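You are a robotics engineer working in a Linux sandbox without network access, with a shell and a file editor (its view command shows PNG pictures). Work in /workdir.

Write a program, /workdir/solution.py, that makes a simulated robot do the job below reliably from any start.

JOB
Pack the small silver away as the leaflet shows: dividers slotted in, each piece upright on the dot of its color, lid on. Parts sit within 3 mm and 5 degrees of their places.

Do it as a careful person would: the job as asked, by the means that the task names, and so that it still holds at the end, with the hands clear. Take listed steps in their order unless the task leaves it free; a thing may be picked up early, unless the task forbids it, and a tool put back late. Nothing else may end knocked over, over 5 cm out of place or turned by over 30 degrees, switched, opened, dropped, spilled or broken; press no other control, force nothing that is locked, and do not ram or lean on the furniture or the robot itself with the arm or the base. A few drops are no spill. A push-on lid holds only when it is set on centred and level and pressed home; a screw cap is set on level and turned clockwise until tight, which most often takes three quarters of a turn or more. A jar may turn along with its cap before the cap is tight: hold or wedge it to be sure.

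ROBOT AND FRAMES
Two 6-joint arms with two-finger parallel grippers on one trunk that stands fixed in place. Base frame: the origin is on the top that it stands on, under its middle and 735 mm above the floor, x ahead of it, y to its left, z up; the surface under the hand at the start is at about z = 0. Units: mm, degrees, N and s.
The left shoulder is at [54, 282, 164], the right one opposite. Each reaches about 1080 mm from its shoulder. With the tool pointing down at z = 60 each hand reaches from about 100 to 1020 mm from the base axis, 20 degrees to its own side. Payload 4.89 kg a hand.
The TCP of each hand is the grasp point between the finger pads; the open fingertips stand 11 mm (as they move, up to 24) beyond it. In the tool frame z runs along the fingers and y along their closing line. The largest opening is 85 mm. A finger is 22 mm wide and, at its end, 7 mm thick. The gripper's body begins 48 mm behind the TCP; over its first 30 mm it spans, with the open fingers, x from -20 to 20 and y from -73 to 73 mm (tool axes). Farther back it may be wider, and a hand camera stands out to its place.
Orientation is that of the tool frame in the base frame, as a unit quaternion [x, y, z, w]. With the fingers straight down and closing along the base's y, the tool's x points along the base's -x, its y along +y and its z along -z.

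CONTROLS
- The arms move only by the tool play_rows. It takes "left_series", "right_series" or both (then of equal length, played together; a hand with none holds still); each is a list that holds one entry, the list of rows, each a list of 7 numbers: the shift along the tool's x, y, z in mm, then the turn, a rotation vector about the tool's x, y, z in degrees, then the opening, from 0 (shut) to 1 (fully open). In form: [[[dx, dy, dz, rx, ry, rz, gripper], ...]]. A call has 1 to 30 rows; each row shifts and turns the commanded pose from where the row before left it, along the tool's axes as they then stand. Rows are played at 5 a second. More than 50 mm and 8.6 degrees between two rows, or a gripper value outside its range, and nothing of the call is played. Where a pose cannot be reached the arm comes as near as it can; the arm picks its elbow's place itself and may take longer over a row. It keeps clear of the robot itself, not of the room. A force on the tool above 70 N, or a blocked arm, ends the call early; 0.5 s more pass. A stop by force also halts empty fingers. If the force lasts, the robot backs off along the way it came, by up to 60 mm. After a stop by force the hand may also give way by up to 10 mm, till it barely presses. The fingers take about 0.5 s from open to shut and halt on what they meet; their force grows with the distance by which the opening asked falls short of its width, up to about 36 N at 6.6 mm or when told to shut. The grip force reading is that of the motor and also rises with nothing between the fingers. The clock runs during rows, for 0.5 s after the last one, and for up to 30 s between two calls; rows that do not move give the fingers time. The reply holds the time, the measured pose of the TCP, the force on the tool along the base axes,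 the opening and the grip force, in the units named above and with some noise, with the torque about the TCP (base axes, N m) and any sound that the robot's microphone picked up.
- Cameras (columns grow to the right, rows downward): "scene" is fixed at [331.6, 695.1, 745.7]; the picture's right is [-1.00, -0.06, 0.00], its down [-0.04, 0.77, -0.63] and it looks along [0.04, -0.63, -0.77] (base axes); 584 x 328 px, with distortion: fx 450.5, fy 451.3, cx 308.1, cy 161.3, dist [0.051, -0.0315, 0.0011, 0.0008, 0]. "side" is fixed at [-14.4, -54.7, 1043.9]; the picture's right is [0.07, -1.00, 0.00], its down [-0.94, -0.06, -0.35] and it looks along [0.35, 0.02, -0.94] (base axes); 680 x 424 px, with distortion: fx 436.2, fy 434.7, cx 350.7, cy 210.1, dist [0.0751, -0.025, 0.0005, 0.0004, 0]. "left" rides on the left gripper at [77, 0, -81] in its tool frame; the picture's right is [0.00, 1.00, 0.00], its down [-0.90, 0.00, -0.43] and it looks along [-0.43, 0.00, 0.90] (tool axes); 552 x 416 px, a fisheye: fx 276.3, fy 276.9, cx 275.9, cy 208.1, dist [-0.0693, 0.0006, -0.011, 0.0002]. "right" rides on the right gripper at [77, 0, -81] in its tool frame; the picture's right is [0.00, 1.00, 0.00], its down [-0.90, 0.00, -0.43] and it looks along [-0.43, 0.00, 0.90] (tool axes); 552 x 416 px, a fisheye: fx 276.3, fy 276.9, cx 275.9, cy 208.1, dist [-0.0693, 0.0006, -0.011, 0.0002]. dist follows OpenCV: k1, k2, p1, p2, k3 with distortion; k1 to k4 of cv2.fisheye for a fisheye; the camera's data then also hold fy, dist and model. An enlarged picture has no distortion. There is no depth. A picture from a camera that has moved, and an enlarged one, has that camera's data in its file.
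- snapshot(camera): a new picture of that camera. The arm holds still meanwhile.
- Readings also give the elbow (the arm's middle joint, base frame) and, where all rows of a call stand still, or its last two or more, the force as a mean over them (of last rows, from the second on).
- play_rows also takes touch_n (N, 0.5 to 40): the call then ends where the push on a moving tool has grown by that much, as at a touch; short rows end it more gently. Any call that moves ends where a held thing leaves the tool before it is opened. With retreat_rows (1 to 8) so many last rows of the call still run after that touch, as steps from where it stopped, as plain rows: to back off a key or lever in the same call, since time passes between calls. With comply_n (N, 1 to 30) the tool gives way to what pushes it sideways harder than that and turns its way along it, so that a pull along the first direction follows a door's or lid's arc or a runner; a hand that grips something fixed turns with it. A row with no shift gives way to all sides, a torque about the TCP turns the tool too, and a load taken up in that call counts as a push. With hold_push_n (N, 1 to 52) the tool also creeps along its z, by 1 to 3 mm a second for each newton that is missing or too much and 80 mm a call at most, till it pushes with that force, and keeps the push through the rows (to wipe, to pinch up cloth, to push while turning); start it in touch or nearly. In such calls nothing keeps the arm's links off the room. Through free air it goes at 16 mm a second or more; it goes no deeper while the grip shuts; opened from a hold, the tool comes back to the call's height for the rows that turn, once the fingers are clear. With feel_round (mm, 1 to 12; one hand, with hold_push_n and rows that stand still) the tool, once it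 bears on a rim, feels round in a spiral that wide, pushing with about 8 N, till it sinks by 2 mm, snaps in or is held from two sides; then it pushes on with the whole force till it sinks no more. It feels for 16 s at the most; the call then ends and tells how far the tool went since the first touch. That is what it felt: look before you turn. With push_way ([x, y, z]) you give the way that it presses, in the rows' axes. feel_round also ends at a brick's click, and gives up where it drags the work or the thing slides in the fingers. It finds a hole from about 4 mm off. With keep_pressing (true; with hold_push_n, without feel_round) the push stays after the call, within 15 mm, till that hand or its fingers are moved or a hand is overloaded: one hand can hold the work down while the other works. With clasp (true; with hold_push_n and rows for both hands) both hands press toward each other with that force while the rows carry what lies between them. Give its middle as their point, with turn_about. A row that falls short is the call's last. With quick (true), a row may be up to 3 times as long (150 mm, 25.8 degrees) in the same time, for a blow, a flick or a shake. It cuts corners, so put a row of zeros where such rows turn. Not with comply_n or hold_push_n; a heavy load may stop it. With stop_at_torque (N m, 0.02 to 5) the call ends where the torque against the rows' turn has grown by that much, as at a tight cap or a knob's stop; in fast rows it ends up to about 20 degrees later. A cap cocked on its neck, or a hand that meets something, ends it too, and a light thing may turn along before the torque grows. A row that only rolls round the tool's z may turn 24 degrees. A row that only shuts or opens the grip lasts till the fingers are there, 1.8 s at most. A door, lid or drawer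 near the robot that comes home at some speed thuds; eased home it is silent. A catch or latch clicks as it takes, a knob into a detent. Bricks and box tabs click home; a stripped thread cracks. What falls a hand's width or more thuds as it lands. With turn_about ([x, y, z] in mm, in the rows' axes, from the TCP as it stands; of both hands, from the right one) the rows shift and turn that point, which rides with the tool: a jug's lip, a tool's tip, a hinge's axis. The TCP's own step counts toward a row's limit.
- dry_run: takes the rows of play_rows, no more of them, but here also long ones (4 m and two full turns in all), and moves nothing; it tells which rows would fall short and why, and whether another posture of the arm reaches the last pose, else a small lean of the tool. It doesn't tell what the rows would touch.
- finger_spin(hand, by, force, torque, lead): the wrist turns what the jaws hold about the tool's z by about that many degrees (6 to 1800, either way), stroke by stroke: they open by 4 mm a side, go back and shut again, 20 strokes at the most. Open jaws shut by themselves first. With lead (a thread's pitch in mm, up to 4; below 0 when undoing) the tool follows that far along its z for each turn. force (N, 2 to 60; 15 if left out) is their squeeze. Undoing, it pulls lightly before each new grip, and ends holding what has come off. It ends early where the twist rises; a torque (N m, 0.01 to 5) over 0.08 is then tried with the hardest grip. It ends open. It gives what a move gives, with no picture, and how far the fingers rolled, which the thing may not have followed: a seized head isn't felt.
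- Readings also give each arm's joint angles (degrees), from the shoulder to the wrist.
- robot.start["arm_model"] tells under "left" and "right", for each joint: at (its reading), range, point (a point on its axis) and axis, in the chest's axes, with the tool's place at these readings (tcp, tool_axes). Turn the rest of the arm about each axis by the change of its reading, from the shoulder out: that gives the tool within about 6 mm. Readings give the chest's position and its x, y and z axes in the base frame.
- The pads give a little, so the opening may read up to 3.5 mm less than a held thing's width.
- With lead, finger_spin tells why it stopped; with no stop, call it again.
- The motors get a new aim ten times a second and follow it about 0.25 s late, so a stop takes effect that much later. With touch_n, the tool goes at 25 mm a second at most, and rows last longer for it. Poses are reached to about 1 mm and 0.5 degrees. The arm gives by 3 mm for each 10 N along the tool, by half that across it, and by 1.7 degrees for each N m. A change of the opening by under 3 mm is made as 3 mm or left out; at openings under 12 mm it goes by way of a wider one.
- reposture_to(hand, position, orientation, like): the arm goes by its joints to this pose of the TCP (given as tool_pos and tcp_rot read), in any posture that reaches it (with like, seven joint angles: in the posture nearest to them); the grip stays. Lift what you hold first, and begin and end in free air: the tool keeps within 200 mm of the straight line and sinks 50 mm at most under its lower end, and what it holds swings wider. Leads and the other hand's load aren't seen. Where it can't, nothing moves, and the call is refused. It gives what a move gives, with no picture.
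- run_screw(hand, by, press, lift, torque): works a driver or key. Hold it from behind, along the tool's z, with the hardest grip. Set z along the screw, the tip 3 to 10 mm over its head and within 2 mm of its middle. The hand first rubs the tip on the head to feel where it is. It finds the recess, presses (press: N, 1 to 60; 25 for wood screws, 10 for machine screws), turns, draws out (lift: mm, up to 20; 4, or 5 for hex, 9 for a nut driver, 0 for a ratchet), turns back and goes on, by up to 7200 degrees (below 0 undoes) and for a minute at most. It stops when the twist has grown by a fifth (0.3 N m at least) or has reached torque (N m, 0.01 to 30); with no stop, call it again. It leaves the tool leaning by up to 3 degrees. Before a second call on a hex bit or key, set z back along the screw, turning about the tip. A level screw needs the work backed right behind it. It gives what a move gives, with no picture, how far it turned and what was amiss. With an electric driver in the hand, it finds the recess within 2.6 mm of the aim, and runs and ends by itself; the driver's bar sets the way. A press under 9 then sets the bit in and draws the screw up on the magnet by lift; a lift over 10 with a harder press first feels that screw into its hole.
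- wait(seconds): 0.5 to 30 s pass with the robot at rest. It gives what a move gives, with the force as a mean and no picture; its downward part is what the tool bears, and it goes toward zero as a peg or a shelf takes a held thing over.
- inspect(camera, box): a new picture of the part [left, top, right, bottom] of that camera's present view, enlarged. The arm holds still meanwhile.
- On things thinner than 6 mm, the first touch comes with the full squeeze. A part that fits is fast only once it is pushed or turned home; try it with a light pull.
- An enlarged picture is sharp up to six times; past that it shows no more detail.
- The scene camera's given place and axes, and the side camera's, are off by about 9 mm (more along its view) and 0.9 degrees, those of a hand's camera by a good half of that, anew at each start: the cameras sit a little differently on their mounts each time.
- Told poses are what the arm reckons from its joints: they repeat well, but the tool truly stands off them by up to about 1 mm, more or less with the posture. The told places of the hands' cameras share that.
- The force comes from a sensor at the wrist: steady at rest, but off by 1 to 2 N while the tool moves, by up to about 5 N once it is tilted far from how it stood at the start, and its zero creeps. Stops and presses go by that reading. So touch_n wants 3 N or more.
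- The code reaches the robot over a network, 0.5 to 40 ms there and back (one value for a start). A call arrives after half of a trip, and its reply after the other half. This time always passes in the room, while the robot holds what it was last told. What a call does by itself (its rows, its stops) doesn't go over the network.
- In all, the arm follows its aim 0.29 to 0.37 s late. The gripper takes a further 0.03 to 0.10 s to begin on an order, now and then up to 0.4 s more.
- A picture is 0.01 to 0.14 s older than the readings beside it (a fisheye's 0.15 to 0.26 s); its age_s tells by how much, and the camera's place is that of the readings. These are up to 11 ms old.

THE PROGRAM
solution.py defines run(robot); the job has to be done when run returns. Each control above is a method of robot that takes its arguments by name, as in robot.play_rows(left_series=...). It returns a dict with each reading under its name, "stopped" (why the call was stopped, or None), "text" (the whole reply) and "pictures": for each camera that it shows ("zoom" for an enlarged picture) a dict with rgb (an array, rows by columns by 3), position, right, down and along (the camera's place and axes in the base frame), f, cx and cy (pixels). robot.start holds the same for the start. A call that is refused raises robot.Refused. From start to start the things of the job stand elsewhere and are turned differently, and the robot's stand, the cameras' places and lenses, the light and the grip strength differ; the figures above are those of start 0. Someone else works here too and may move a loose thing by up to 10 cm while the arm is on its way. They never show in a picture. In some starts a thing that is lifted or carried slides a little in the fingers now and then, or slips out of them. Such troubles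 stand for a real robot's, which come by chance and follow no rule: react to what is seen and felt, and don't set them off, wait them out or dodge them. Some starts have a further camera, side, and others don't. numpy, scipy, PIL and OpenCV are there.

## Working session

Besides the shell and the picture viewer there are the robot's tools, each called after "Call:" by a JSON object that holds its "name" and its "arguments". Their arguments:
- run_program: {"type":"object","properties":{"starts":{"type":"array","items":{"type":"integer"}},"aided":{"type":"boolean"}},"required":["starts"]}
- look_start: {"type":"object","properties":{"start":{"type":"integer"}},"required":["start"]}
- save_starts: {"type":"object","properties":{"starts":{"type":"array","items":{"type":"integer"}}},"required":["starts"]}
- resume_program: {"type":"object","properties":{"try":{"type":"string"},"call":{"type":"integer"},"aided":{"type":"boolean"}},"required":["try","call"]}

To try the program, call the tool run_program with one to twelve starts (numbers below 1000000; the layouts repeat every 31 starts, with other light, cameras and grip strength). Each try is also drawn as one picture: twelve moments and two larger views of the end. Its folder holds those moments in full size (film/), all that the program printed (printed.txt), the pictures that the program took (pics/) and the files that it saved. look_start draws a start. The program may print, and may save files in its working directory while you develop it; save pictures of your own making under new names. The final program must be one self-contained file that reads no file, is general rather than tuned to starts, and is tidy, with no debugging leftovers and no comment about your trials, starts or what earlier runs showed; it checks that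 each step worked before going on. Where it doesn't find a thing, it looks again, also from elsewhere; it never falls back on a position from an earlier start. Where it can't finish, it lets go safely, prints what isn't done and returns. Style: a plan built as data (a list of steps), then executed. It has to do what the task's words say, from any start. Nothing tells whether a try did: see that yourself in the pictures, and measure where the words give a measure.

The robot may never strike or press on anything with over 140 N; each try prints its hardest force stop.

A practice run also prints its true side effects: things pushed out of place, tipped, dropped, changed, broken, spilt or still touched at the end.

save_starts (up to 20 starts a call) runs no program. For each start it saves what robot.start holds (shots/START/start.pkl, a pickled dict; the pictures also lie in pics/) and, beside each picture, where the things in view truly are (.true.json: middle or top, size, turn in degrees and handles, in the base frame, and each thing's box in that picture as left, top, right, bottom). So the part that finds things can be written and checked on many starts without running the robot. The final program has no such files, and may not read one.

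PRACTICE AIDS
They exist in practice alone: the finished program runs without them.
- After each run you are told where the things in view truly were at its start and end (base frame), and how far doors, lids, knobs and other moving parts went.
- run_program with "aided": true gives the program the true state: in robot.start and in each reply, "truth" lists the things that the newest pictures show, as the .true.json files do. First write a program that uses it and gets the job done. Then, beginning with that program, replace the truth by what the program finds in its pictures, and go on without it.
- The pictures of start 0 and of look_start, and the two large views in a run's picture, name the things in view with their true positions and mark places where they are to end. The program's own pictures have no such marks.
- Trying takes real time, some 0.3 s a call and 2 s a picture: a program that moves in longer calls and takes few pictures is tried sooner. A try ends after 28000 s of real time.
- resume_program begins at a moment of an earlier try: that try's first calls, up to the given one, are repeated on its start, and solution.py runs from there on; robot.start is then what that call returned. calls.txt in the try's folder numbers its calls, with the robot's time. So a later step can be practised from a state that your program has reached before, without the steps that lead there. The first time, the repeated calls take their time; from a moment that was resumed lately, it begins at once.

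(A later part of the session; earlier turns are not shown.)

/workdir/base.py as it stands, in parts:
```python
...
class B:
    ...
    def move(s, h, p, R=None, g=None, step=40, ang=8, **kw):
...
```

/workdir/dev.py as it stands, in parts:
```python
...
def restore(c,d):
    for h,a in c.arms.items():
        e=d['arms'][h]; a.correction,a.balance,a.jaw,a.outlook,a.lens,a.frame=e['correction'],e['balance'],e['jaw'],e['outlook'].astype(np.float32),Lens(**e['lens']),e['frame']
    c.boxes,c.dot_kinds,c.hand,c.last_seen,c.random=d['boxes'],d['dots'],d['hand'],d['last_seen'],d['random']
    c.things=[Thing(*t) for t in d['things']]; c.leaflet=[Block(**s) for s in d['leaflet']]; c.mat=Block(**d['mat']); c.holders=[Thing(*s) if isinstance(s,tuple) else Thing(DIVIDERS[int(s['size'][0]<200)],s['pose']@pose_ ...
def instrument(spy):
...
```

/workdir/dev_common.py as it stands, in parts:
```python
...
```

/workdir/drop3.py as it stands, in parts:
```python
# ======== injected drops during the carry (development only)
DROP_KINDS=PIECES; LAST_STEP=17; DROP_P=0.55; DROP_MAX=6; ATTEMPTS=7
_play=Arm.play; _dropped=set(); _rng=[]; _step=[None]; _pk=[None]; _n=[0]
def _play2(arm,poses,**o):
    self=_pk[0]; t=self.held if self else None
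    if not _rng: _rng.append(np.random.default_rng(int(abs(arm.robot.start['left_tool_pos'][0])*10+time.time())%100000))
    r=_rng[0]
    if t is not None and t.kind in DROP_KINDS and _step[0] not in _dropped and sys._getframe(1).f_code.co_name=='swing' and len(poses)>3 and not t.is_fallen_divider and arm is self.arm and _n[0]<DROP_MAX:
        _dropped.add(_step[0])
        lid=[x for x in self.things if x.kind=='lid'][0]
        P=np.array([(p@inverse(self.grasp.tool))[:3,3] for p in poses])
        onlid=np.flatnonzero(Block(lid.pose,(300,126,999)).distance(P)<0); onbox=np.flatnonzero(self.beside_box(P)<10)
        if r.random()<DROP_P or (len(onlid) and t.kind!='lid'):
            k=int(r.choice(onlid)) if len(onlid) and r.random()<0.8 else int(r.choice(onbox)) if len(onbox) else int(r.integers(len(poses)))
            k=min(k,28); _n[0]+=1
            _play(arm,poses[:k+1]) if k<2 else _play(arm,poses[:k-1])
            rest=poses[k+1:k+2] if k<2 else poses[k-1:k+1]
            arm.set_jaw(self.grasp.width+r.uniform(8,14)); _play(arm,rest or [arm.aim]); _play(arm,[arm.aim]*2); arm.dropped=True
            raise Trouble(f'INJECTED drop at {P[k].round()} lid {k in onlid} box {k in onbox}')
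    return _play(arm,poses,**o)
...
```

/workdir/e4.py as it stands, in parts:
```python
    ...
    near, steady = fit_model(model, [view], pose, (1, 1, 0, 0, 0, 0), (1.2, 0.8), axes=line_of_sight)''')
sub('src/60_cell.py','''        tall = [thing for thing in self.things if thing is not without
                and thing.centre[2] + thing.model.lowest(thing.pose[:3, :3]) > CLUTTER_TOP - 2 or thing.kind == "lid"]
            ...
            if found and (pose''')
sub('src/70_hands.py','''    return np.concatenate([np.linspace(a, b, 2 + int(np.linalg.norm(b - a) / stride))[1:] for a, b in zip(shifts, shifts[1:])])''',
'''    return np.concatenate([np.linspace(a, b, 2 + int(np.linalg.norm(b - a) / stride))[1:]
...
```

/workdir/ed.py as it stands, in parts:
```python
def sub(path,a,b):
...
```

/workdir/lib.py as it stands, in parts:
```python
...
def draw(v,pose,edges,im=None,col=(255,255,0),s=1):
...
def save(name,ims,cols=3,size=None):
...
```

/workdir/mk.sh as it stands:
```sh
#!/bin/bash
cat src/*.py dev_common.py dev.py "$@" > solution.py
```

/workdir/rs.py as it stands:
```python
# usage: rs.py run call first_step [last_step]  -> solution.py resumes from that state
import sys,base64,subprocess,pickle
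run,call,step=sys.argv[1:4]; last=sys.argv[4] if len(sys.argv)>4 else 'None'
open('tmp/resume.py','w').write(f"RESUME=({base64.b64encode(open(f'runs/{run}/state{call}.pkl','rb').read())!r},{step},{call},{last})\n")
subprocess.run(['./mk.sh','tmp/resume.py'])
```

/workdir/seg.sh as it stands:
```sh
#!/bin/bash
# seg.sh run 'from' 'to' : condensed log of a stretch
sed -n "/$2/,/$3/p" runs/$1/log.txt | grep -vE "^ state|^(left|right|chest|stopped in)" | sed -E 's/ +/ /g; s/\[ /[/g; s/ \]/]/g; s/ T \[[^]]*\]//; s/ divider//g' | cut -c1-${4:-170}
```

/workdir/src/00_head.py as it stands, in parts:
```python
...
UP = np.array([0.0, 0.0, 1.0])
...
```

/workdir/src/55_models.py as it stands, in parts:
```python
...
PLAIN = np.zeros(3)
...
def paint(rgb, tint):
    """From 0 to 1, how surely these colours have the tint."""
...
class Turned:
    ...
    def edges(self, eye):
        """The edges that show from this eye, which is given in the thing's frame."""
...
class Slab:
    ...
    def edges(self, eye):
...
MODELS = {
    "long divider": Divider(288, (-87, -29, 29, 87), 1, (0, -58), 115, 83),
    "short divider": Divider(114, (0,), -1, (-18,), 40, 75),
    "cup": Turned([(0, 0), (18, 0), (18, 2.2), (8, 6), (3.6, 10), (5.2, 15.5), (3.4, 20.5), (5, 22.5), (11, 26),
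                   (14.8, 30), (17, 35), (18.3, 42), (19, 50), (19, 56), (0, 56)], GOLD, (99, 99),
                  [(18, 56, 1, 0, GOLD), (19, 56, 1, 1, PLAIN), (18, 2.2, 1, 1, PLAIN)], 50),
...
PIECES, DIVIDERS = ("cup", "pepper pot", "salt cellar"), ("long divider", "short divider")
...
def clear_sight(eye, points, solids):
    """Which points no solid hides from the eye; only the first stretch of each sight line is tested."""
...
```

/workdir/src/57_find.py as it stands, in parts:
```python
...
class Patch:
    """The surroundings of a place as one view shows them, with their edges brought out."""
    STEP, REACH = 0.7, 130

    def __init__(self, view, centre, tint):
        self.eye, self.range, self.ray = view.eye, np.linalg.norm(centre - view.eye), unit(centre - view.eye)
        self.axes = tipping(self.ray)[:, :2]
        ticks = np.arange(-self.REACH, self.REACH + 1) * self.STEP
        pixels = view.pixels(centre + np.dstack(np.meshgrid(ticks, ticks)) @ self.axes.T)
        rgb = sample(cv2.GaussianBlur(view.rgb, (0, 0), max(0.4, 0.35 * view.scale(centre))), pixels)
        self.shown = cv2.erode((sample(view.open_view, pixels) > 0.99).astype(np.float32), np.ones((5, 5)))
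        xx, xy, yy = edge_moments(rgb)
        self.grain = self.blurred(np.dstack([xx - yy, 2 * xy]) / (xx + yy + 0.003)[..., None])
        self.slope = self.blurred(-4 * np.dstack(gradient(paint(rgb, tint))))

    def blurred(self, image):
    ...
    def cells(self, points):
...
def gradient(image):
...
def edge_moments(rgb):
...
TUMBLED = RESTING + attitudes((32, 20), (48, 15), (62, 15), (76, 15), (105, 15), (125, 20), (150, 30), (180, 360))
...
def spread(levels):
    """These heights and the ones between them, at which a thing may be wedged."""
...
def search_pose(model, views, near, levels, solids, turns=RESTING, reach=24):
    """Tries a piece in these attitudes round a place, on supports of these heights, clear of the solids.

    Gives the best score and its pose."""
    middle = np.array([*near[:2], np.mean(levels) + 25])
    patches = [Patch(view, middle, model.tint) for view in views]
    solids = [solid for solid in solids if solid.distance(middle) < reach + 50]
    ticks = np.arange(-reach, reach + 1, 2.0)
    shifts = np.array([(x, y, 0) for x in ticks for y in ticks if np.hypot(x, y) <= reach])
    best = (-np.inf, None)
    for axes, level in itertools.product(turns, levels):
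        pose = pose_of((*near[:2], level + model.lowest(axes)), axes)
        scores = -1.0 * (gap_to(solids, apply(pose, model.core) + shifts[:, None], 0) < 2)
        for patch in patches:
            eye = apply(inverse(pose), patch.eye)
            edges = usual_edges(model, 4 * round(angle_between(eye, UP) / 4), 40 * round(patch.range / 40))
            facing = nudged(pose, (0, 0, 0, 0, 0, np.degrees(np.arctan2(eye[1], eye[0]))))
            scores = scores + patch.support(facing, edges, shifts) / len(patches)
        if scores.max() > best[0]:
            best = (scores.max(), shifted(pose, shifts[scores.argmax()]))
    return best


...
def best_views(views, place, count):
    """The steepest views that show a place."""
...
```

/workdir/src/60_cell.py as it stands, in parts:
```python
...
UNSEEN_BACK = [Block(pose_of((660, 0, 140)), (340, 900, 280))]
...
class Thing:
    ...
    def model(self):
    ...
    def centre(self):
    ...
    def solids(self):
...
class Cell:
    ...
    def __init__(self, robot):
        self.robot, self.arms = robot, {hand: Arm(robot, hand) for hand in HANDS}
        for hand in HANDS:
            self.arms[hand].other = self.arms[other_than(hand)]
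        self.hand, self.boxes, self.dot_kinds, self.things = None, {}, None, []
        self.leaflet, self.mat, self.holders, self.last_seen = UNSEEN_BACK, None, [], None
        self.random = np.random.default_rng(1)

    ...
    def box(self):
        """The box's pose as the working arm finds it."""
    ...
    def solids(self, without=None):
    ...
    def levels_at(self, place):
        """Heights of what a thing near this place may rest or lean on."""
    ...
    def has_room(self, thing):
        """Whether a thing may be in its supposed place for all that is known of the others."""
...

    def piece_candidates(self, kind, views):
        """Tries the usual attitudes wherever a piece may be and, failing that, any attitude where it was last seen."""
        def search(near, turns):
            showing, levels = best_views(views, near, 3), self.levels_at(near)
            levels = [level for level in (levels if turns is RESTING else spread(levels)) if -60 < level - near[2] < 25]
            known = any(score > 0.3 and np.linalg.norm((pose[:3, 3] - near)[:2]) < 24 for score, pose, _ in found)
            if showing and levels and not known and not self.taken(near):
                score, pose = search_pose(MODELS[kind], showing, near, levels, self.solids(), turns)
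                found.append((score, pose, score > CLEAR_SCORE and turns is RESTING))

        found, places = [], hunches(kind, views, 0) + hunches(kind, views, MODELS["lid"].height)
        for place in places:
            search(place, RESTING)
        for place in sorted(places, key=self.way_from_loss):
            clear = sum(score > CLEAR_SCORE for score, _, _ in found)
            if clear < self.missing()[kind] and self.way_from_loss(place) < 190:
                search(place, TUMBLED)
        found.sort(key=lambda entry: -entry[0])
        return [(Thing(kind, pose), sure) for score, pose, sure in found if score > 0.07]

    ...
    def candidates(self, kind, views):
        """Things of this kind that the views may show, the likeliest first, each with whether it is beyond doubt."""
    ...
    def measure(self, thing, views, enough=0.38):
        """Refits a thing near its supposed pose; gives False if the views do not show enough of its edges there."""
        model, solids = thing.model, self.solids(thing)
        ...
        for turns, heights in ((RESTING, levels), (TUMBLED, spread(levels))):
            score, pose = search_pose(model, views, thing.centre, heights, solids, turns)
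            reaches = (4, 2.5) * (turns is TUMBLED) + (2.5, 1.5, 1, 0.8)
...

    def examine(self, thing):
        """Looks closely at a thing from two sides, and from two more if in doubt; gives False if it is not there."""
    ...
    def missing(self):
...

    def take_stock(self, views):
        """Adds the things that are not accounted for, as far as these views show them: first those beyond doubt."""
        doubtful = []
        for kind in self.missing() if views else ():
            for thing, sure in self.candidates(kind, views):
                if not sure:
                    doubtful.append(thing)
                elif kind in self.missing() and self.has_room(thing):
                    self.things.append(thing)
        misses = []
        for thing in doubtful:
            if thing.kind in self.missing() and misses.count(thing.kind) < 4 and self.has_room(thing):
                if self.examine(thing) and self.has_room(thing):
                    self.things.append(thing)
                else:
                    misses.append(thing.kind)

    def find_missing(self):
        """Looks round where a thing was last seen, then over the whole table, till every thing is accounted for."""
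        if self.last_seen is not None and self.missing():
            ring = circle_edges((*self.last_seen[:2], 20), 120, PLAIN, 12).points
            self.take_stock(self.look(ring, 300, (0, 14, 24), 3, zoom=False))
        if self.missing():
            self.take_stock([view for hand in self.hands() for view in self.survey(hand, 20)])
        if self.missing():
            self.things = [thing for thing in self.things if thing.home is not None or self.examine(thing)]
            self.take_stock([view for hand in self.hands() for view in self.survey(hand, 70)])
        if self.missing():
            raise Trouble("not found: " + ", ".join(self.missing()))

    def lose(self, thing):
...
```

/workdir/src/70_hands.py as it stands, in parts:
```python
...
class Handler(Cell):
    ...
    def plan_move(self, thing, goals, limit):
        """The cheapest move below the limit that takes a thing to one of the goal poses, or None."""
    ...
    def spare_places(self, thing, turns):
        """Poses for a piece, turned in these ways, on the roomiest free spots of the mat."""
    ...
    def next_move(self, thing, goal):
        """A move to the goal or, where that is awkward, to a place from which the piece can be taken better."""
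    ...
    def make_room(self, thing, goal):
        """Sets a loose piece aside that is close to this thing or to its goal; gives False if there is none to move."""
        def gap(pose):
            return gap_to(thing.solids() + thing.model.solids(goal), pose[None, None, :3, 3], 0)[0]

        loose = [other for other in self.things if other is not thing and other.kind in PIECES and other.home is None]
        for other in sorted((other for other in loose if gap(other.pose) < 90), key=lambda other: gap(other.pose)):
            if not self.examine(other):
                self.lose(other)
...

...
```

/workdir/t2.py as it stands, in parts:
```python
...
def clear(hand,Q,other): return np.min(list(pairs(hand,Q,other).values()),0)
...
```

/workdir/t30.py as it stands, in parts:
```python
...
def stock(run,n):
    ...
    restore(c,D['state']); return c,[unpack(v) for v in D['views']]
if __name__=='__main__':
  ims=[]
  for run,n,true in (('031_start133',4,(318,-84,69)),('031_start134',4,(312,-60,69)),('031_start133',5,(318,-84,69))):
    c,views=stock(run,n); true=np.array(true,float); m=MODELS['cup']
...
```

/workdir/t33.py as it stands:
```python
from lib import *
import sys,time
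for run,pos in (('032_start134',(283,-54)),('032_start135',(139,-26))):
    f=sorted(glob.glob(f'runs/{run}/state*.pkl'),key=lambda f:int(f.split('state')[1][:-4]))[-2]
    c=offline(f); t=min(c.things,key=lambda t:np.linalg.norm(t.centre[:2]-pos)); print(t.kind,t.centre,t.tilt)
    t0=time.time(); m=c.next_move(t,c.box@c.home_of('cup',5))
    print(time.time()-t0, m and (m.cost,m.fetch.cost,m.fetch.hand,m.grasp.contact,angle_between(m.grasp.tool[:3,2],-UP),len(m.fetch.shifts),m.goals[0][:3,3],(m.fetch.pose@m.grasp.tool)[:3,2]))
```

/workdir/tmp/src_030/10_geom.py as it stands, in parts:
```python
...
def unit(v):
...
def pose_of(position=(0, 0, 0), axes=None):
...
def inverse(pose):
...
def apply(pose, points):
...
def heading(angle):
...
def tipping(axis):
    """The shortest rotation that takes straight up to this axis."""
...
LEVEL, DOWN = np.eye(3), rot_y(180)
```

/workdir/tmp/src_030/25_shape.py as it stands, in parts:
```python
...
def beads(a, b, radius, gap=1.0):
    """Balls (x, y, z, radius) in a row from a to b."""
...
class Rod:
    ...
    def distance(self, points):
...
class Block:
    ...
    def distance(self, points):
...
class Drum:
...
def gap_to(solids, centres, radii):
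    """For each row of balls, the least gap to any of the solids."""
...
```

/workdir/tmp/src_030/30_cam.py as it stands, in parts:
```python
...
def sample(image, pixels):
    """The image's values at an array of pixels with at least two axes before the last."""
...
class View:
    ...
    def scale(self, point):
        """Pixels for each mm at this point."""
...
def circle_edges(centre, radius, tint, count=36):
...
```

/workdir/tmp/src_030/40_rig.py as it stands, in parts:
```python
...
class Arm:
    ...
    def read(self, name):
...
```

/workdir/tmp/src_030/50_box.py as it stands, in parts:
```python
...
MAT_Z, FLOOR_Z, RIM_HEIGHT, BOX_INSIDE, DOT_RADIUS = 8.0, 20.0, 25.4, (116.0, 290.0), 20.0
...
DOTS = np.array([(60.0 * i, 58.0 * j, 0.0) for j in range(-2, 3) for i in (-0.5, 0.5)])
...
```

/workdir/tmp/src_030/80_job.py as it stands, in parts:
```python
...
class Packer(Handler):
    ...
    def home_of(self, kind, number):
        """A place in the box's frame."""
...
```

```bash
cd /workdir && python3 - <<'E'
from ed import sub
s=open('src/60_cell.py').read()
a=s.index('    def take_stock('); b=s.index('    def find_missing(')
s=s[:a]+'''    def take_stock(self, views):
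        """Adds the things that are not accounted for, as far as these views show them: first those beyond doubt."""
        doubtful = {kind: [] for kind in self.missing() if views}
        for kind, things in doubtful.items():
            for thing, sure in self.candidates(kind, views):
                if not sure:
                    things.append(thing)
                elif kind in self.missing() and self.has_room(thing):
                    self.things.append(thing)
        for kind, things in doubtful.items():
            self.look_into(kind, things)
        if not self.missing():
            self.letdowns = []

    def look_into(self, kind, things):
        """Examines doubtful things, the likeliest first; places that were examined in vain before wait their turn."""
        def rank(thing):
            offsets = (np.reshape(self.letdowns, (-1, 3)) - thing.centre) * (1, 1, kind not in PIECES)
            return things.index(thing) + 6 * (np.linalg.norm(offsets, axis=1) < 12).sum()

        limit = len(self.letdowns) + 4
        while kind in self.missing() and len(self.letdowns) < limit and any(map(self.has_room, things)):
            thing = min(filter(self.has_room, things), key=rank)
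            things.remove(thing)
            if self.examine(thing) and self.has_room(thing):
                self.things.append(thing)
            else:
                self.letdowns.append(thing.centre)

'''+s[b:]
open('src/60_cell.py','w').write(s)
sub('src/60_cell.py','''        self.leaflet, self.mat, self.holders, self.last_seen = UNSEEN_BACK, None, [], None
''','''        self.leaflet, self.mat, self.holders, self.last_seen, self.letdowns = UNSEEN_BACK, None, [], None, []
''')
sub('src/70_hands.py','''        """Sets a loose piece aside that is close to this thing or to its goal; gives False if there is none to move."""
''','''        """Sets a piece aside that is close to this thing or to its goal; gives False if there is none to move.

        A packed piece is taken out only to get at a piece that is stuck beside it."""
''')
sub('src/70_hands.py','''        loose = [other for other in self.things if other is not thing and other.kind in PIECES and other.home is None]
        for other in sorted((other for other in loose if gap(other.pose) < 90), key=lambda other: gap(other.pose)):
''','''        stuck = thing.kind in PIECES and thing.snags > 1
        near = [other for other in self.things if other is not thing and other.kind in PIECES
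                and (gap(other.pose) < 90 if other.home is None else stuck and gap(other.pose) < 36)]
        for other in sorted(near, key=lambda other: gap(other.pose)):
''')
sub('dev.py',"    c.things=[Thing(*t)","    c.letdowns=[]; c.things=[Thing(*t)")
E
python3 unused.py | head -3
cat >> t33.py <<'E'
    if m is None:
        for o in sorted(c.things,key=lambda o:np.linalg.norm(o.centre-t.centre))[1:4]:
            if o.kind not in PIECES: continue
            print('gap',gap_to(t.solids(),o.centre[None,None],0))
            mo=c.plan_move(o,c.spare_places(o,[LEVEL]),22); print(' aside',o.centre,mo and mo.cost)
            c.things.remove(o); m=c.next_move(t,c.box@c.home_of('cup',5)); print('  ',m and (m.cost,m.fetch.cost,m.grasp.contact))
E
python3 t33.py
```

```text
unused defs ['run']
unused attrs set()
2472 lines; >120: 0 >130: 0 max 120
cup [282.89 -54.24  46.8 ] 109.27629136086048
2.2437098026275635 None
gap [27.74]
 aside [266.62 -10.16  48.  ] 1.7959761850716374
   (np.float64(13.902826852282047), np.float64(11.373843521019893), array([ -0.,  -0., -25.]))
cup [139.06 -25.53  25.61] 68.49260191361772
3.009922504425049 (np.float64(13.627849410753303), np.float64(10.812477136157964), 'left', array([ -0.,  -0., -25.]), np.float64(75.00000000003071), 4, array([ 242., -224.,   27.]), array([ 0.1 ,  0.25, -0.96]))
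```

```bash
cd /workdir && grep -n "^ state\|^== pack cup 6\|^!!" runs/032_start134/log.txt | tail -18 | tr '\n' ' '; echo;  grep -n "^ state\|^== pack cup 6\|^!!" runs/032_start135/log.txt | tail -18 | tr '\n' ' '; sed -n 1,3p runs/032_start134/calls.txt; wc -l runs/032_start13[45]/calls.txt
```

```text
292: state1163 307:== pack cup 6 of 6 c1230 1449s 308: state1230 314:!! pack cup 6 of 6: no way to take the cup 315: state1242 324:!! pack cup 6 of 6: no way to take the cup 325: state1273 332:!! pack cup 6 of 6: no way to take the cup 333: state1294 340:!! pack cup 6 of 6: no way to take the cup 341: state1315 350:!! pack cup 6 of 6: no way to take the cup 351: state1342 360:!! pack cup 6 of 6: no way to take the cup 361: state1369 368:!! pack cup 6 of 6: no way to take the cup 370: state1394 371:!! Not done: pack cup 6 of 6; pack pepper pot 1 of 2; pack pepper pot 2 of 2; pack salt cellar 1 of 2; pack salt cellar 2 of 2; check the pieces and put the lid on 
255: state1012 270:== pack cup 6 of 6 c1072 1288s 271: state1072 276:!! pack cup 6 of 6: a cup is not where it was 277: state1084 290:!! pack cup 6 of 6: no way to take the cup 291: state1126 298:!! pack cup 6 of 6: no way to take the cup 299: state1147 307:!! pack cup 6 of 6: a cup is not where it was 308: state1174 339:!! pack cup 6 of 6: no way to take the cup 340: state1311 349:!! pack cup 6 of 6: no way to take the cup 350: state1342 359:!! pack cup 6 of 6: no way to take the cup 361: state1369 362:!! Not done: pack cup 6 of 6; pack pepper pot 1 of 2; pack pepper pot 2 of 2; pack salt cellar 1 of 2; pack salt cellar 2 of 2; check the pieces and put the lid on 1 6.8 s play_rows
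2 8.8 s play_rows
3 9.8 s wait
 1395 runs/032_start134/calls.txt
 1370 runs/032_start135/calls.txt
 2765 total
```

```bash
cd /workdir && python3 - <<'E'
s=open('drop3.py').read()
s=s.replace("_dropped=set()","_dropped=[]").replace("_step[0] not in _dropped","_dropped.count(_step[0])<PER_STEP").replace("_dropped.add(","_dropped.append(").replace("ATTEMPTS=7","ATTEMPTS=9; PER_STEP=1")
open('drop3.py','w').write(s)
open('ps.py','w').write("DROP_KINDS=PIECES[1:]; DROP_P=1; DROP_MAX=9; PER_STEP=2\n")
E
python3 rs.py 032_start134 1230 11; ./mk.sh tmp/resume.py drop3.py ps.py; tail -3 solution.py
```

```text
_mp=make_plan
def make_plan(): return _mp()[:LAST_STEP]+_mp()[-1:]
DROP_KINDS=PIECES[1:]; DROP_P=1; DROP_MAX=9; PER_STEP=2
```

Call:
{"name": "resume_program", "arguments": {"try": "032_start134", "call": 1230, "aided": true}}

```text
start 134: the program ran to its end; ended at 3126 s after 609 calls; force stops 0; side effects: none; picture: runs/033_start134/film.png
truly, at the start (base frame, mm): long divider middle [315.0, 257.0, 23.0], turned 0.0 degrees; short divider middle [240.0, 317.0, 23.0], turned 0.0 degrees; short divider middle [240.0, 377.0, 23.0], turned 0.0 degrees; short divider middle [390.0, 317.0, 23.0], turned 0.0 degrees; short divider middle [390.0, 377.0, 23.0], turned 0.0 degrees; salt cellar middle [226.0, -219.0, 32.0], turned -172.0 degrees; cordial cup middle [170.0, -172.0, 36.0], turned -2.0 degrees; cordial cup middle [506.0, -299.0, 18.0], turned -103.0 degrees; cordial cup middle [369.0, -148.0, 36.0], turned -47.0 degrees; pepper pot middle [57.0, -207.0, 28.0], turned 169.0 degrees; pepper pot middle [384.0, -344.0, 36.0], turned 17.0 degrees; cordial cup middle [203.0, -293.0, 36.0], turned 135.0 degrees; cordial cup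 middle [242.0, -388.0, 18.0], turned -172.0 degrees; cordial cup middle [293.0, -161.0, 36.0], turned -48.0 degrees; salt cellar middle [429.0, -158.0, 32.0], turned -90.0 degrees; storage box lid middle [403.0, 47.0, 52.0], turned -90.0 degrees
truly, at the end (base frame, mm): long divider middle [236.0, 47.0, 35.0], turned -90.0 degrees; short divider middle [235.0, -40.0, 35.0], turned 0.0 degrees; short divider middle [236.0, 76.0, 35.0], turned 0.0 degrees; short divider middle [235.0, 18.0, 35.0], turned 0.0 degrees; short divider middle [236.0, 134.0, 35.0], turned 0.0 degrees; salt cellar middle [229.0, -221.0, 32.0], turned -175.0 degrees; cordial cup middle [205.0, 46.0, 48.0], turned 48.0 degrees; cordial cup middle [205.0, 106.0, 48.0], turned -117.0 degrees; cordial cup middle [338.0, -240.0, 36.0], turned -88.0 degrees; pepper pot middle [57.0, -207.0, 28.0], turned 169.0 degrees; pepper pot middle [384.0, -344.0, 36.0], turned 17.0 degrees; cordial cup middle [264.0, 47.0, 48.0], turned 138.0 degrees; cordial cup middle [274.0, -303.0, 27.0], turned 48.0 degrees; cordial cup middle [206.0, -11.0, 48.0], turned -69.0 degrees; salt cellar middle [429.0, -158.0, 32.0], turned -90.0 degrees; storage box lid middle [403.0, 47.0, 52.0], turned -90.0 degrees
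pack cup 6 of 6: no way to take the cup
pack cup 6 of 6: no way to take the cup
pack cup 6 of 6: a cup is not where it was
pack cup 6 of 6: a cup is not where it was
pack cup 6 of 6: not found: cup
pack cup 6 of 6: a cup is not where it was
pack cup 6 of 6: no way to take the cup
pack cup 6 of 6: no way to take the cup
pack cup 6 of 6: the right arm can't get down there
Not done: pack cup 6 of 6; pack pepper pot 1 of 2; pack pepper pot 2 of 2; pack salt cellar 1 of 2; pack salt cellar 2 of 2; check the pieces and put the lid on
```

```bash
cd /workdir && ./seg.sh 033_start134 "== pack cup 6" "== take" 200 | grep -v "fit_box\|find_box\|slab lid" | awk '!/measure cup sh=0\.[12]/' | head -90
```

```text
== pack cup 6 of 6 c1232 1s
 fit2 c1238 measure cup sh=0.33 at=[283.1 -55.9 49.1] mv=4.9/7.0 t=98.8 y=28.9 err=[0.1 -1.9 2.1] tt=109
 fit4 c1244 measure cup sh=0.58 at=[282.9 -54.3 47.6] mv=2.2/5.7 t=109.2 y=29.6 err=[-0.1 -0.3 0.6] tt=109
 next_move c1244 1.6s cup [282.94 -54.35 47.63] tilt 109 -> None
!! pack cup 6 of 6: no way to take the cup
 fit7 c1269 measure cup sh=0.58 at=[282.9 -54.3 47.1] mv=1.5/5.8 t=109.4 y=29.6 err=[-0.1 -0.3 0.1] tt=109
 next_move c1269 1.7s cup [282.95 -54.35 47.12] tilt 109 -> None
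!! pack cup 6 of 6: no way to take the cup
 fit9 c1290 measure cup sh=0.40 at=[271.9 -75.9 39.1] mv=1.9/7.0 t=97.0 y=-90.0 err=[-11.1 -21.9 -7.9] tt=109
 fit10 c1290 measure cup sh=0.33 at=[269.1 -72.4 55.4] mv=0.5/1.6 t=90.0 y=90.8 err=[-13.9 -18.4 8.4] tt=109
!! pack cup 6 of 6: a cup is not where it was
 stock1 c1320 3 Counter({'cup': 1})
 candidates c1320 13.5s cup [200. 144. 39.]90! [204. 60. 95.]90? [148. 94. 95.]90? [204. 18. 95.]90? [202. 116. 95.]90? [194. 68. 82.04]17? [252. 88. 69.]90? [204. 118. 95.]90?
!! pack cup 6 of 6: a cup is not where it was
 stock2 c1360 3 Counter({'cup': 1})
 candidates c1360 55.6s cup [264. 30. 85.6]105? [204. 80. 76.04]17? [268. 24. 79.]90? [262. 34. 95.]90? [262. 78. 76.24]76? [212. 126. 73.04]62? [206. 24. 87.]90? [218. 174. 55.]90?
 stock3 c1454 14 Counter({'cup': 1})
 candidates c1454 72.7s cup [266. 112. 61.6]105? [248. -8. 79.]90? [248. -8. 79.]90? [208. 114. 93.75]150? [208. -10. 96.]180? [262. 32. 79.]90? [208. -10. 96.]180? [208. 114. 93.75]150?
 fit39 c1472 measure cup sh=0.42 at=[228. 106.3 35.2] mv=3.8/2.5 t=87.5 y=-89.9 err=[23. 0.3 -12.8] tt=0
 fit40 c1472 measure cup sh=0.33 at=[211.1 116.8 91.3] mv=2.9/1.1 t=150.7 y=60.0 err=[6.1 10.8 43.3] tt=0
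 fit52 c1514 measure salt cellar sh=0.71 at=[429.4 -157.7 31.4] mv=0.7/0.4 t=0.4 y=0.0 err=[0.4 0.3 -0.6] tt=0
 fit53 c1514 brought_to_rest salt cellar sh=0.72 at=[429.5 -157.8 31.5] mv=0.1/0.0 t=0.0 y=-53.6 err=[0.5 0.2 -0.5] tt=0
 fit54 c1520 measure salt cellar sh=0.69 at=[229.7 -220.7 31.5] mv=1.3/0.2 t=0.2 y=-0.0 err=[0.7 0.3 -0.5] tt=0
 fit55 c1520 brought_to_rest salt cellar sh=0.67 at=[229.6 -220.8 31.5] mv=0.1/0.0 t=0.0 y=-95.4 err=[0.6 0.2 -0.5] tt=0
 fit56 c1526 measure pepper pot sh=0.64 at=[384.6 -344. 34.3] mv=1.7/0.4 t=0.4 y=0.0 err=[0.6 0. -1.7] tt=0
 fit57 c1526 brought_to_rest pepper pot sh=0.55 at=[384.4 -343.8 36.] mv=0.3/0.0 t=0.0 y=146.1 err=[0.4 0.2 0.] tt=0
 fit58 c1533 measure pepper pot sh=0.62 at=[57.4 -206.6 26.4] mv=1.6/0.2 t=0.2 y=0.0 err=[0.4 0.4 -1.6] tt=0
 fit59 c1533 brought_to_rest pepper pot sh=0.52 at=[57.5 -206.7 28.] mv=0.1/0.0 t=0.0 y=92.6 err=[0.5 0.3 0.] tt=0
 stock4 c1580 14 Counter({'cup': 1})
 candidates c1580 97.5s cup [270. 176. 61.6]105? [252. 178. 85.13]76? [214. 106. 93.75]150? [266. 176. 69.]90? [214. 108. 93.75]150? [274. 50. 93.75]150? [208. 60. 79.]90? [198. -14. 93.75]150?
!! pack cup 6 of 6: not found: cup
 stock5 c1656 3 Counter({'cup': 1})
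 candidates c1656 6.7s cup [200. -50. 39.]90! [214. -74. 39.]90! [200. 20. 69.]90? [258. 36. 95.]90? [202. -34. 69.]90? [254. 50. 108.04]17? [248. -2. 95.]90?
!! pack cup 6 of 6: a cup is not where it was
 stock6 c1692 3 Counter({'cup': 1})
 candidates c1692 75.0s cup [280. -58. 53.6]105? [206. 68. 77.6]105? [206. 68. 77.6]105? [272. -76. 39.]90? [208. -32. 73.04]62? [206. -92. 79.35]150? [208. -32. 73.04]62? [208. 6. 85.6]105?
 fit83 c1698 measure cup sh=0.59 at=[282.7 -54.3 47.] mv=1.6/5.6 t=109.2 y=29.6 err=[-0.3 -0.3 -0.] tt=109
 fit85 c1704 measure cup sh=0.64 at=[282.9 -54.2 46.4] mv=0.8/5.6 t=109.2 y=29.6 err=[-0.1 -0.2 -0.6] tt=109
 next_move c1704 1.8s cup [282.87 -54.24 46.42] tilt 109 -> None
!! pack cup 6 of 6: no way to take the cup
 fit88 c1725 measure cup sh=0.70 at=[283. -54.1 47.2] mv=1.6/5.8 t=109.3 y=29.6 err=[-0. -0.1 0.2] tt=109
 next_move c1725 2.0s cup [282.95 -54.08 47.19] tilt 109 -> None
!! pack cup 6 of 6: no way to take the cup
 fit91 c1750 measure cup sh=0.65 at=[283.2 -54.4 47.6] mv=2.1/5.6 t=109.1 y=29.6 err=[0.2 -0.4 0.6] tt=109
 next_move c1750 1.5s cup [283.18 -54.37 47.63] tilt 109 -> None
 fit92 c1756 measure cup sh=0.77 at=[264.6 -9.9 47.9] mv=0.3/0.5 t=0.5 y=0.0 err=[0.6 0.1 -0.1] tt=0
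 fit93 c1756 brought_to_rest cup sh=0.73 at=[264.6 -9.8 48.] mv=0.1/0.0 t=0.0 y=173.3 err=[0.6 0.2 0.] tt=0
 fit94 c1760 confirm cup sh=0.92 at=[264.5 -9.6 48.] mv=0.2/0.0 t=0.0 y=-51.7 err=[0.5 0.4 0.] tt=0
 fit95 c1770 confirm cup sh=0.78 at=[264.3 -9.4 48.] mv=0.3/0.0 t=0.0 y=-51.7 err=[0.3 0.6 0.] tt=0
 pick c1772 8.4s opening 37.6 F [1. 0.5 -0.5]
 fit96 c1776 held cup sh=0.89 at=[337.6 -239.3 130.3] mv=0.0/0.0 t=0.3 y=-89.7 err=[-0.4 0.7 0.3] tt=0
 call 1786 {'touch_n': 5} pos [338.5, -241.0, 65.8] F [0.3, 0.6, 0.7] touch []
 lower c1786 5.7s short 0.2 goal [338. -240. 36.] -90.00
 fit98 c1795 measure cup sh=0.61 at=[283.1 -54.3 47.5] mv=1.9/5.5 t=108.9 y=29.6 err=[0.1 -0.3 0.5] tt=109
 next_move c1795 4.5s cup [283.09 -54.35 47.48] tilt 109 -> right cost 14.7/11.7 slant 90 legs 2 goals 3 [274. -304. 27.]
 fit99 c1799 confirm cup sh=0.55 at=[283.3 -53.8 47.5] mv=0.6/0.1 t=108.9 y=-114.4 err=[0.3 0.2 0.5] tt=109
 pick c1810 11.1s opening 35.5 F [-0.1 1. -1.]
 fit100 c1814 held cup sh=0.60 at=[273.7 -303.4 121.2] mv=0.0/0.0 t=90.1 y=95.1 err=[0.7 -1.4 0.2] tt=90
 call 1824 {'touch_n': 5} pos [291.7, -321.7, 42.9] F [0.3, 0.8, 1.5] touch []
 lower c1824 7.4s short -0.8 goal [274. -304. 27.] -73.88
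 fit101 c1833 measure cup sh=0.68 at=[274.4 -302.6 27.] mv=1.4/4.7 t=89.1 y=132.3 err=[0.4 0.4 -0.] tt=89
 fit102 c1833 brought_to_rest cup sh=0.63 at=[274.4 -302.6 26.6] mv=0.1/0.1 t=89.0 y=134.5 err=[0.4 0.4 -0.4] tt=89
 next_move c1833 1.4s cup [274.43 -302.61 26.61] tilt 89 -> right cost 7.0/4.0 slant 45 legs 2 goals 1 [265.5 105.25 48.35]
 fit103 c1837 confirm cup sh=0.67 at=[274.9 -302.6 26.6] mv=0.5/0.1 t=89.0 y=-45.4 err=[0.9 0.4 -0.4] tt=89
 dry 1838 right hand would fall short: row 17, 18, 19, 20 (row 17: the arm would meet the robot's body; short by 3.0 mm and 0.0 degrees; no clear posture reaches the last pose from here; it does with 
!! pack cup 6 of 6: the right arm can't get down there
== take the hands away c1838 1091s
```

```bash
cd /workdir && sed -n 54,100p src/25_shape.py; cat > t34.py <<'E'
# effect of masking known edges on the search
from t30 import *
import itertools
def ridges(solid):
    if isinstance(solid,Drum):
        return apply(solid.pose,np.concatenate([circle_edges((0,0,z),solid.radius,PLAIN,90).points for z in (0,solid.height)]))
    if not isinstance(solid,Block) or max(solid.size)>400: return np.zeros((0,3))
    corners=np.array(list(itertools.product((-.5,.5),repeat=3)))*solid.size
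    return apply(solid.pose,np.concatenate([beads(a,b,1.2)[:,:3] for a,b in itertools.combinations(corners,2) if (a!=b).sum()==1]))
MODE=[0]; SOL=[[]]; EXTRA=[np.zeros((0,3))]
_init=Patch.__init__
def init(self,view,centre,tint):
    self.eye, self.range, self.ray = view.eye, np.linalg.norm(centre - view.eye), unit(centre - view.eye)
    self.axes = tipping(self.ray)[:, :2]
    ticks = np.arange(-self.REACH, self.REACH + 1) * self.STEP
    pixels = view.pixels(centre + np.dstack(np.meshgrid(ticks, ticks)) @ self.axes.T)
    rgb = sample(cv2.GaussianBlur(view.rgb, (0, 0), max(0.4, 0.35 * view.scale(centre))), pixels)
    free=(sample(view.open_view, pixels) > 0.99).astype(np.float32)
    if MODE[0]:
        solids=[s for s in SOL[0] if s.distance(centre)<80]
        pts=np.concatenate([ridges(s) for s in solids]+[EXTRA[0]])
        pts=pts[np.abs(self.cells(pts)).max(1)<self.REACH-1]
        if MODE[0]>1 and len(pts): pts=pts[clear_sight(self.eye,pts,solids)]
        c=np.round(self.cells(pts)).astype(int)+self.REACH; free[c[:,1],c[:,0]]=0
    self.shown = cv2.erode(free, np.ones((5, 5)))
    xx, xy, yy = edge_moments(rgb)
    self.grain = self.blurred(np.dstack([xx - yy, 2 * xy]) / (xx + yy + 0.003)[..., None])
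    self.slope = self.blurred(-4 * np.dstack(gradient(paint(rgb, tint))))
    self.rgb=rgb; LAST.append(self)
LAST=[]
Patch.__init__=init
if __name__=='__main__':
  ims=[]
  for run,n,true,false in (('032_start134',5,(283,-54,47),[(286,46,76),(222,150,68),(280,148,60)]),('032_start134',6,(283,-54,47),[(268,114,55),(204,162,63),(266,88,69)]),('033_start134',1,(283,-54,47),[(200,144,39),(204,60,95)]),('033_start134',3,(283,-54,47),[(266,112,61),(248,-8,79),(208,114,93)]),('033_start134',5,(283,-54,47),[(200,-50,39),(214,-74,39)]),('032_start135',6,(139,-26,27),[(274,48,86),(200,-24,81),(206,54,96)]),('031_start134',4,(312,-60,69),[(286,-4,76),(186,-12,87)])):
    c,views=stock(run,n); SOL[0]=c.solids(); EXTRA[0]=apply(c.box,np.concatenate([circle_edges(d,20,PLAIN,90).points for d in DOTS]))
    for mode in (0,2):
        MODE[0]=mode; out=[]
        for k,p in enumerate([true]+false):
            p=np.array(p,float); LAST.clear()
            s,q=search_pose(MODELS['cup'],best_views(views,p,3),p,spread(c.levels_at(p)),c.solids(),TUMBLED,12); out.append(f'{s:.2f}'+(f' ({np.linalg.norm(q[:3,3]-p):.0f}mm)' if k==0 else ''))
            if k==0 and mode==2: ims+=[np.clip(255*(x.rgb/255)**.7*(0.55+0.45*x.shown[...,None]),0,255) for x in LAST]
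        print(run,n,mode,out,flush=True)
  save('a.png',ims,6)
E
python3 t34.py
```

```text
@dataclass
class Rod:
    a: np.ndarray
    b: np.ndarray
    radius: float

    def distance(self, points):
        along = np.subtract(self.b, self.a)
        offset = points - self.a
        share = np.clip((offset * along).sum(-1) / ((along * along).sum(-1) + 1e-9), 0, 1)
        return np.linalg.norm(offset - share[..., None] * along, axis=-1) - self.radius


@dataclass
class Block:
    pose: np.ndarray
    size: tuple

    def distance(self, points):
        beyond = np.abs(apply(inverse(self.pose), points)) - np.divide(self.size, 2)
        return np.linalg.norm(np.maximum(beyond, 0), axis=-1) + np.minimum(beyond.max(-1), 0)


@dataclass
class Drum:
    pose: np.ndarray
    radius: float
    height: float

    def distance(self, points):
        local = apply(inverse(self.pose), points)
        out = np.hypot(local[..., 0], local[..., 1]) - self.radius
        over = np.abs(local[..., 2] - self.height / 2) - self.height / 2
        return np.hypot(np.maximum(out, 0), np.maximum(over, 0)) + np.minimum(np.maximum(out, over), 0)


TRUNK = [Drum(pose_of(), 51, 66), Block(pose_of((-18, 0, 84)), (190, 50, 38)),
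         Rod(np.array([0.0, 0.0, 100.0]), np.array([-240.0, 0.0, 1000.0]), 19)]
TRUNK += [Drum(pose_of(ARM_FOOT[hand]), 76, 40) for hand in HANDS]
TRUNK_BALLS = np.concatenate([beads((-90, 0, 84), (55, 0, 84), 30), [(0, 0, 30, 52)], beads(TRUNK[2].a, TRUNK[2].b, 21)]
                             + [[(*ARM_FOOT[hand], 76)] for hand in HANDS])


def placed(pose, balls):
    return np.c_[apply(pose, balls[:, :3]), balls[:, 3]]

032_start134 5 0 ['0.27 (2mm)', '0.24', '0.16', '0.21']
032_start134 5 2 ['0.12 (1mm)', '0.10', '0.06', '0.07']
032_start134 6 0 ['0.32 (7mm)', '0.26', '0.20', '0.15']
032_start134 6 2 ['0.21 (7mm)', '0.02', '0.06', '0.03']
033_start134 1 0 ['0.31 (2mm)', '0.34', '0.31']
033_start134 1 2 ['0.17 (2mm)', '0.27', '0.18']
033_start134 3 0 ['0.28 (1mm)', '0.23', '0.22', '0.22']
033_start134 3 2 ['0.16 (2mm)', '0.03', '0.11', '0.13']
033_start134 5 0 ['0.31 (8mm)', '0.36', '0.35']
033_start134 5 2 ['0.20 (8mm)', '0.26', '0.31']
032_start135 6 0 ['0.34 (6mm)', '0.10', '0.16', '0.16']
032_start135 6 2 ['0.27 (6mm)', '0.09', '0.09', '0.09']
031_start134 4 0 ['0.31 (6mm)', '0.21', '0.20']
031_start134 4 2 ['0.25 (3mm)', '0.14', '0.13']
```

View /workdir/tmp/a.png

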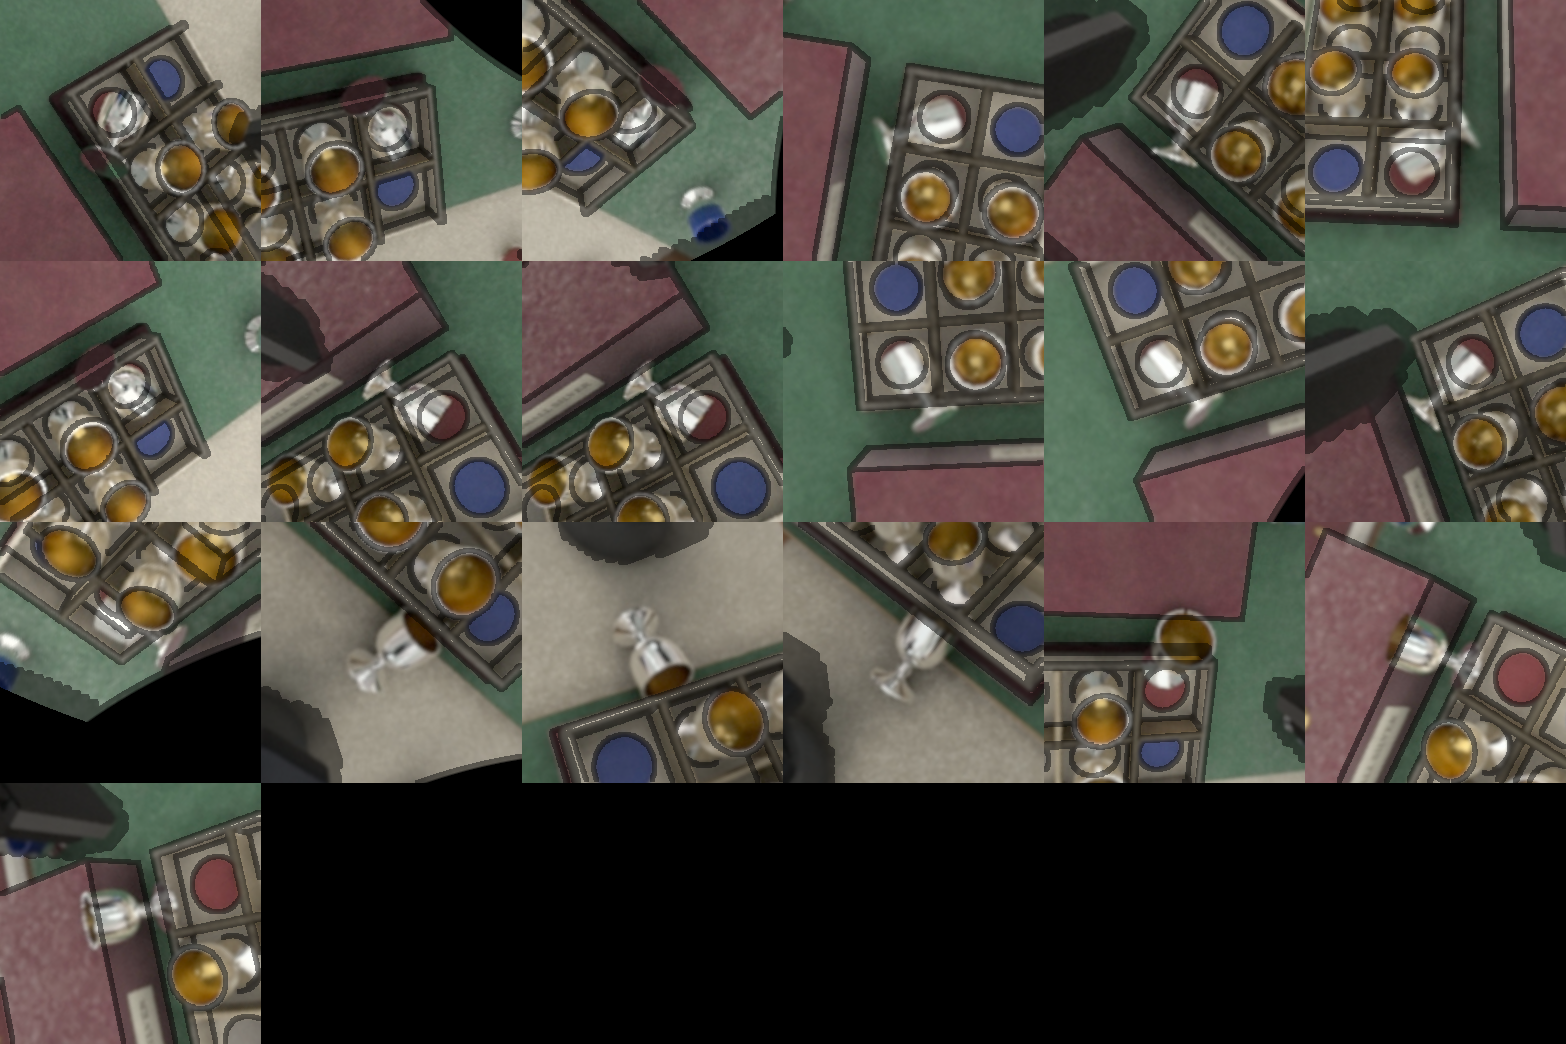

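```bash
cd /workdir && python3 - <<'E'
from ed import sub
sub('src/25_shape.py','''        return np.linalg.norm(offset - share[..., None] * along, axis=-1) - self.radius
''','''        return np.linalg.norm(offset - share[..., None] * along, axis=-1) - self.radius

    def contours(self):
        return np.linspace(self.a, self.b)
''')
sub('src/25_shape.py','''        return np.linalg.norm(np.maximum(beyond, 0), axis=-1) + np.minimum(beyond.max(-1), 0)
''','''        return np.linalg.norm(np.maximum(beyond, 0), axis=-1) + np.minimum(beyond.max(-1), 0)

    def contours(self):
        """Points along its edges."""
        pairs = itertools.combinations(np.array(list(itertools.product((-0.5, 0.5), repeat=3))) * self.size, 2)
        return apply(self.pose, np.concatenate([beads(a, b, 1.4)[:, :3] for a, b in pairs if (a != b).sum() == 1]))
''')
sub('src/25_shape.py','''        return np.hypot(np.maximum(out, 0), np.maximum(over, 0)) + np.minimum(np.maximum(out, over), 0)
''','''        return np.hypot(np.maximum(out, 0), np.maximum(over, 0)) + np.minimum(np.maximum(out, over), 0)

    def contours(self):
        """Points all over its side."""
        ring = self.radius * np.array([heading(angle) for angle in range(0, 360, 5)])
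        return apply(self.pose, np.concatenate([ring + z * UP for z in np.arange(self.height, -1, -4)]))
''')
sub('src/57_find.py','''    """The surroundings of a place as one view shows them, with their edges brought out."""''','''    """The surroundings of a place as one view shows them, with the edges brought out that no known solid explains."""''')
sub('src/57_find.py','def __init__(self, view, centre, tint):','def __init__(self, view, centre, tint, solids):')
sub('src/57_find.py','''        self.shown = cv2.erode((sample(view.open_view, pixels) > 0.99).astype(np.float32), np.ones((5, 5)))
''','''        shown = (sample(view.open_view, pixels) > 0.99).astype(np.float32)
        for points in (solid.contours() for solid in solids):
            points = points[np.abs(self.cells(points)).max(1) < self.REACH]
            columns, rows = np.round(self.cells(points[clear_sight(self.eye, points, solids)]) + self.REACH).T
            shown[rows.astype(int), columns.astype(int)] = 0
        self.shown = cv2.erode(shown, np.ones((5, 5)))
''')
sub('src/57_find.py','''    patches = [Patch(view, middle, model.tint) for view in views]
    solids = [solid for solid in solids if solid.distance(middle) < reach + 50]
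''','''    solids = [solid for solid in solids if solid.distance(middle) < reach + 50]
    patches = [Patch(view, middle, model.tint, solids) for view in views]
''')
sub('src/60_cell.py','''    def piece_candidates(self''','''    def dots(self):
        return [Drum(self.box @ pose_of(dot), DOT_RADIUS, 0) for dot in DOTS]

    def piece_candidates(self''')
sub('src/60_cell.py','near, levels, self.solids(), turns)','near, levels, self.solids() + self.dots(), turns)')
sub('src/60_cell.py','heights, solids, turns)','heights, solids + self.dots(), turns)')
s=open('t34.py').read()
s=s[s.index("if __name__"):].replace("SOL[0]=c.solids(); EXTRA[0]=apply(c.box,np.concatenate([circle_edges(d,20,PLAIN,90).points for d in DOTS]))","").replace("(0,2):","(0,):").replace("MODE[0]=mode; ","").replace("; LAST.clear()","").replace("c.solids(),TUMBLED","c.solids()+c.dots(),TUMBLED").replace("  save('a.png',ims,6)","")
open('t35.py','w').write("from t30 import *\n"+s)
E
time python3 t35.py
```

```text
032_start134 5 0 ['0.12 (1mm)', '0.09', '0.07', '0.06']
032_start134 6 0 ['0.22 (7mm)', '0.03', '0.06', '0.03']
033_start134 1 0 ['0.17 (2mm)', '0.27', '0.18']
033_start134 3 0 ['0.16 (2mm)', '0.03', '0.11', '0.15']
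033_start134 5 0 ['0.21 (11mm)', '0.25', '0.31']
032_start135 6 0 ['0.28 (6mm)', '0.08', '0.09', '0.08']
031_start134 4 0 ['0.26 (3mm)', '0.12', '0.13']
real	0m59.194s
user	0m59.198s
sys	0m0.152s
```

```bash
cd /workdir && cat > t36.py <<'E'
from t30 import *
ims=[]
for run,n,p in (('033_start134',1,(200,144,39)),('033_start134',1,(204,60,95)),('033_start134',5,(214,-74,39)),('033_start134',3,(208,114,93))):
    c,views=stock(run,n); p=np.array(p,float); m=MODELS['cup']; sh=best_views(views,p,3)
    s,q=search_pose(m,sh,p,spread(c.levels_at(p)),c.solids()+c.dots(),TUMBLED,12); print(s,q[:3,3],len(sh))
    for v in (sh*3)[:3]:
        im=draw(v,q,m.edges(apply(inverse(q),v.eye)),s=3); u=(v.pixels(p)*3).astype(int); im=np.pad(im,((250,250),(250,250),(0,0))); ims.append(im[u[1]+110:u[1]+390,u[0]+110:u[0]+390])
save('a.png',ims,6)
E
python3 t36.py
```

```text
0.2669206126137709 [206. 152.  55.] 1
0.18210921661319018 [206.  66.  87.] 2
0.31251861832117983 [216. -72.  39.] 1
0.15214620005881585 [202.  104.   85.6] 3
```

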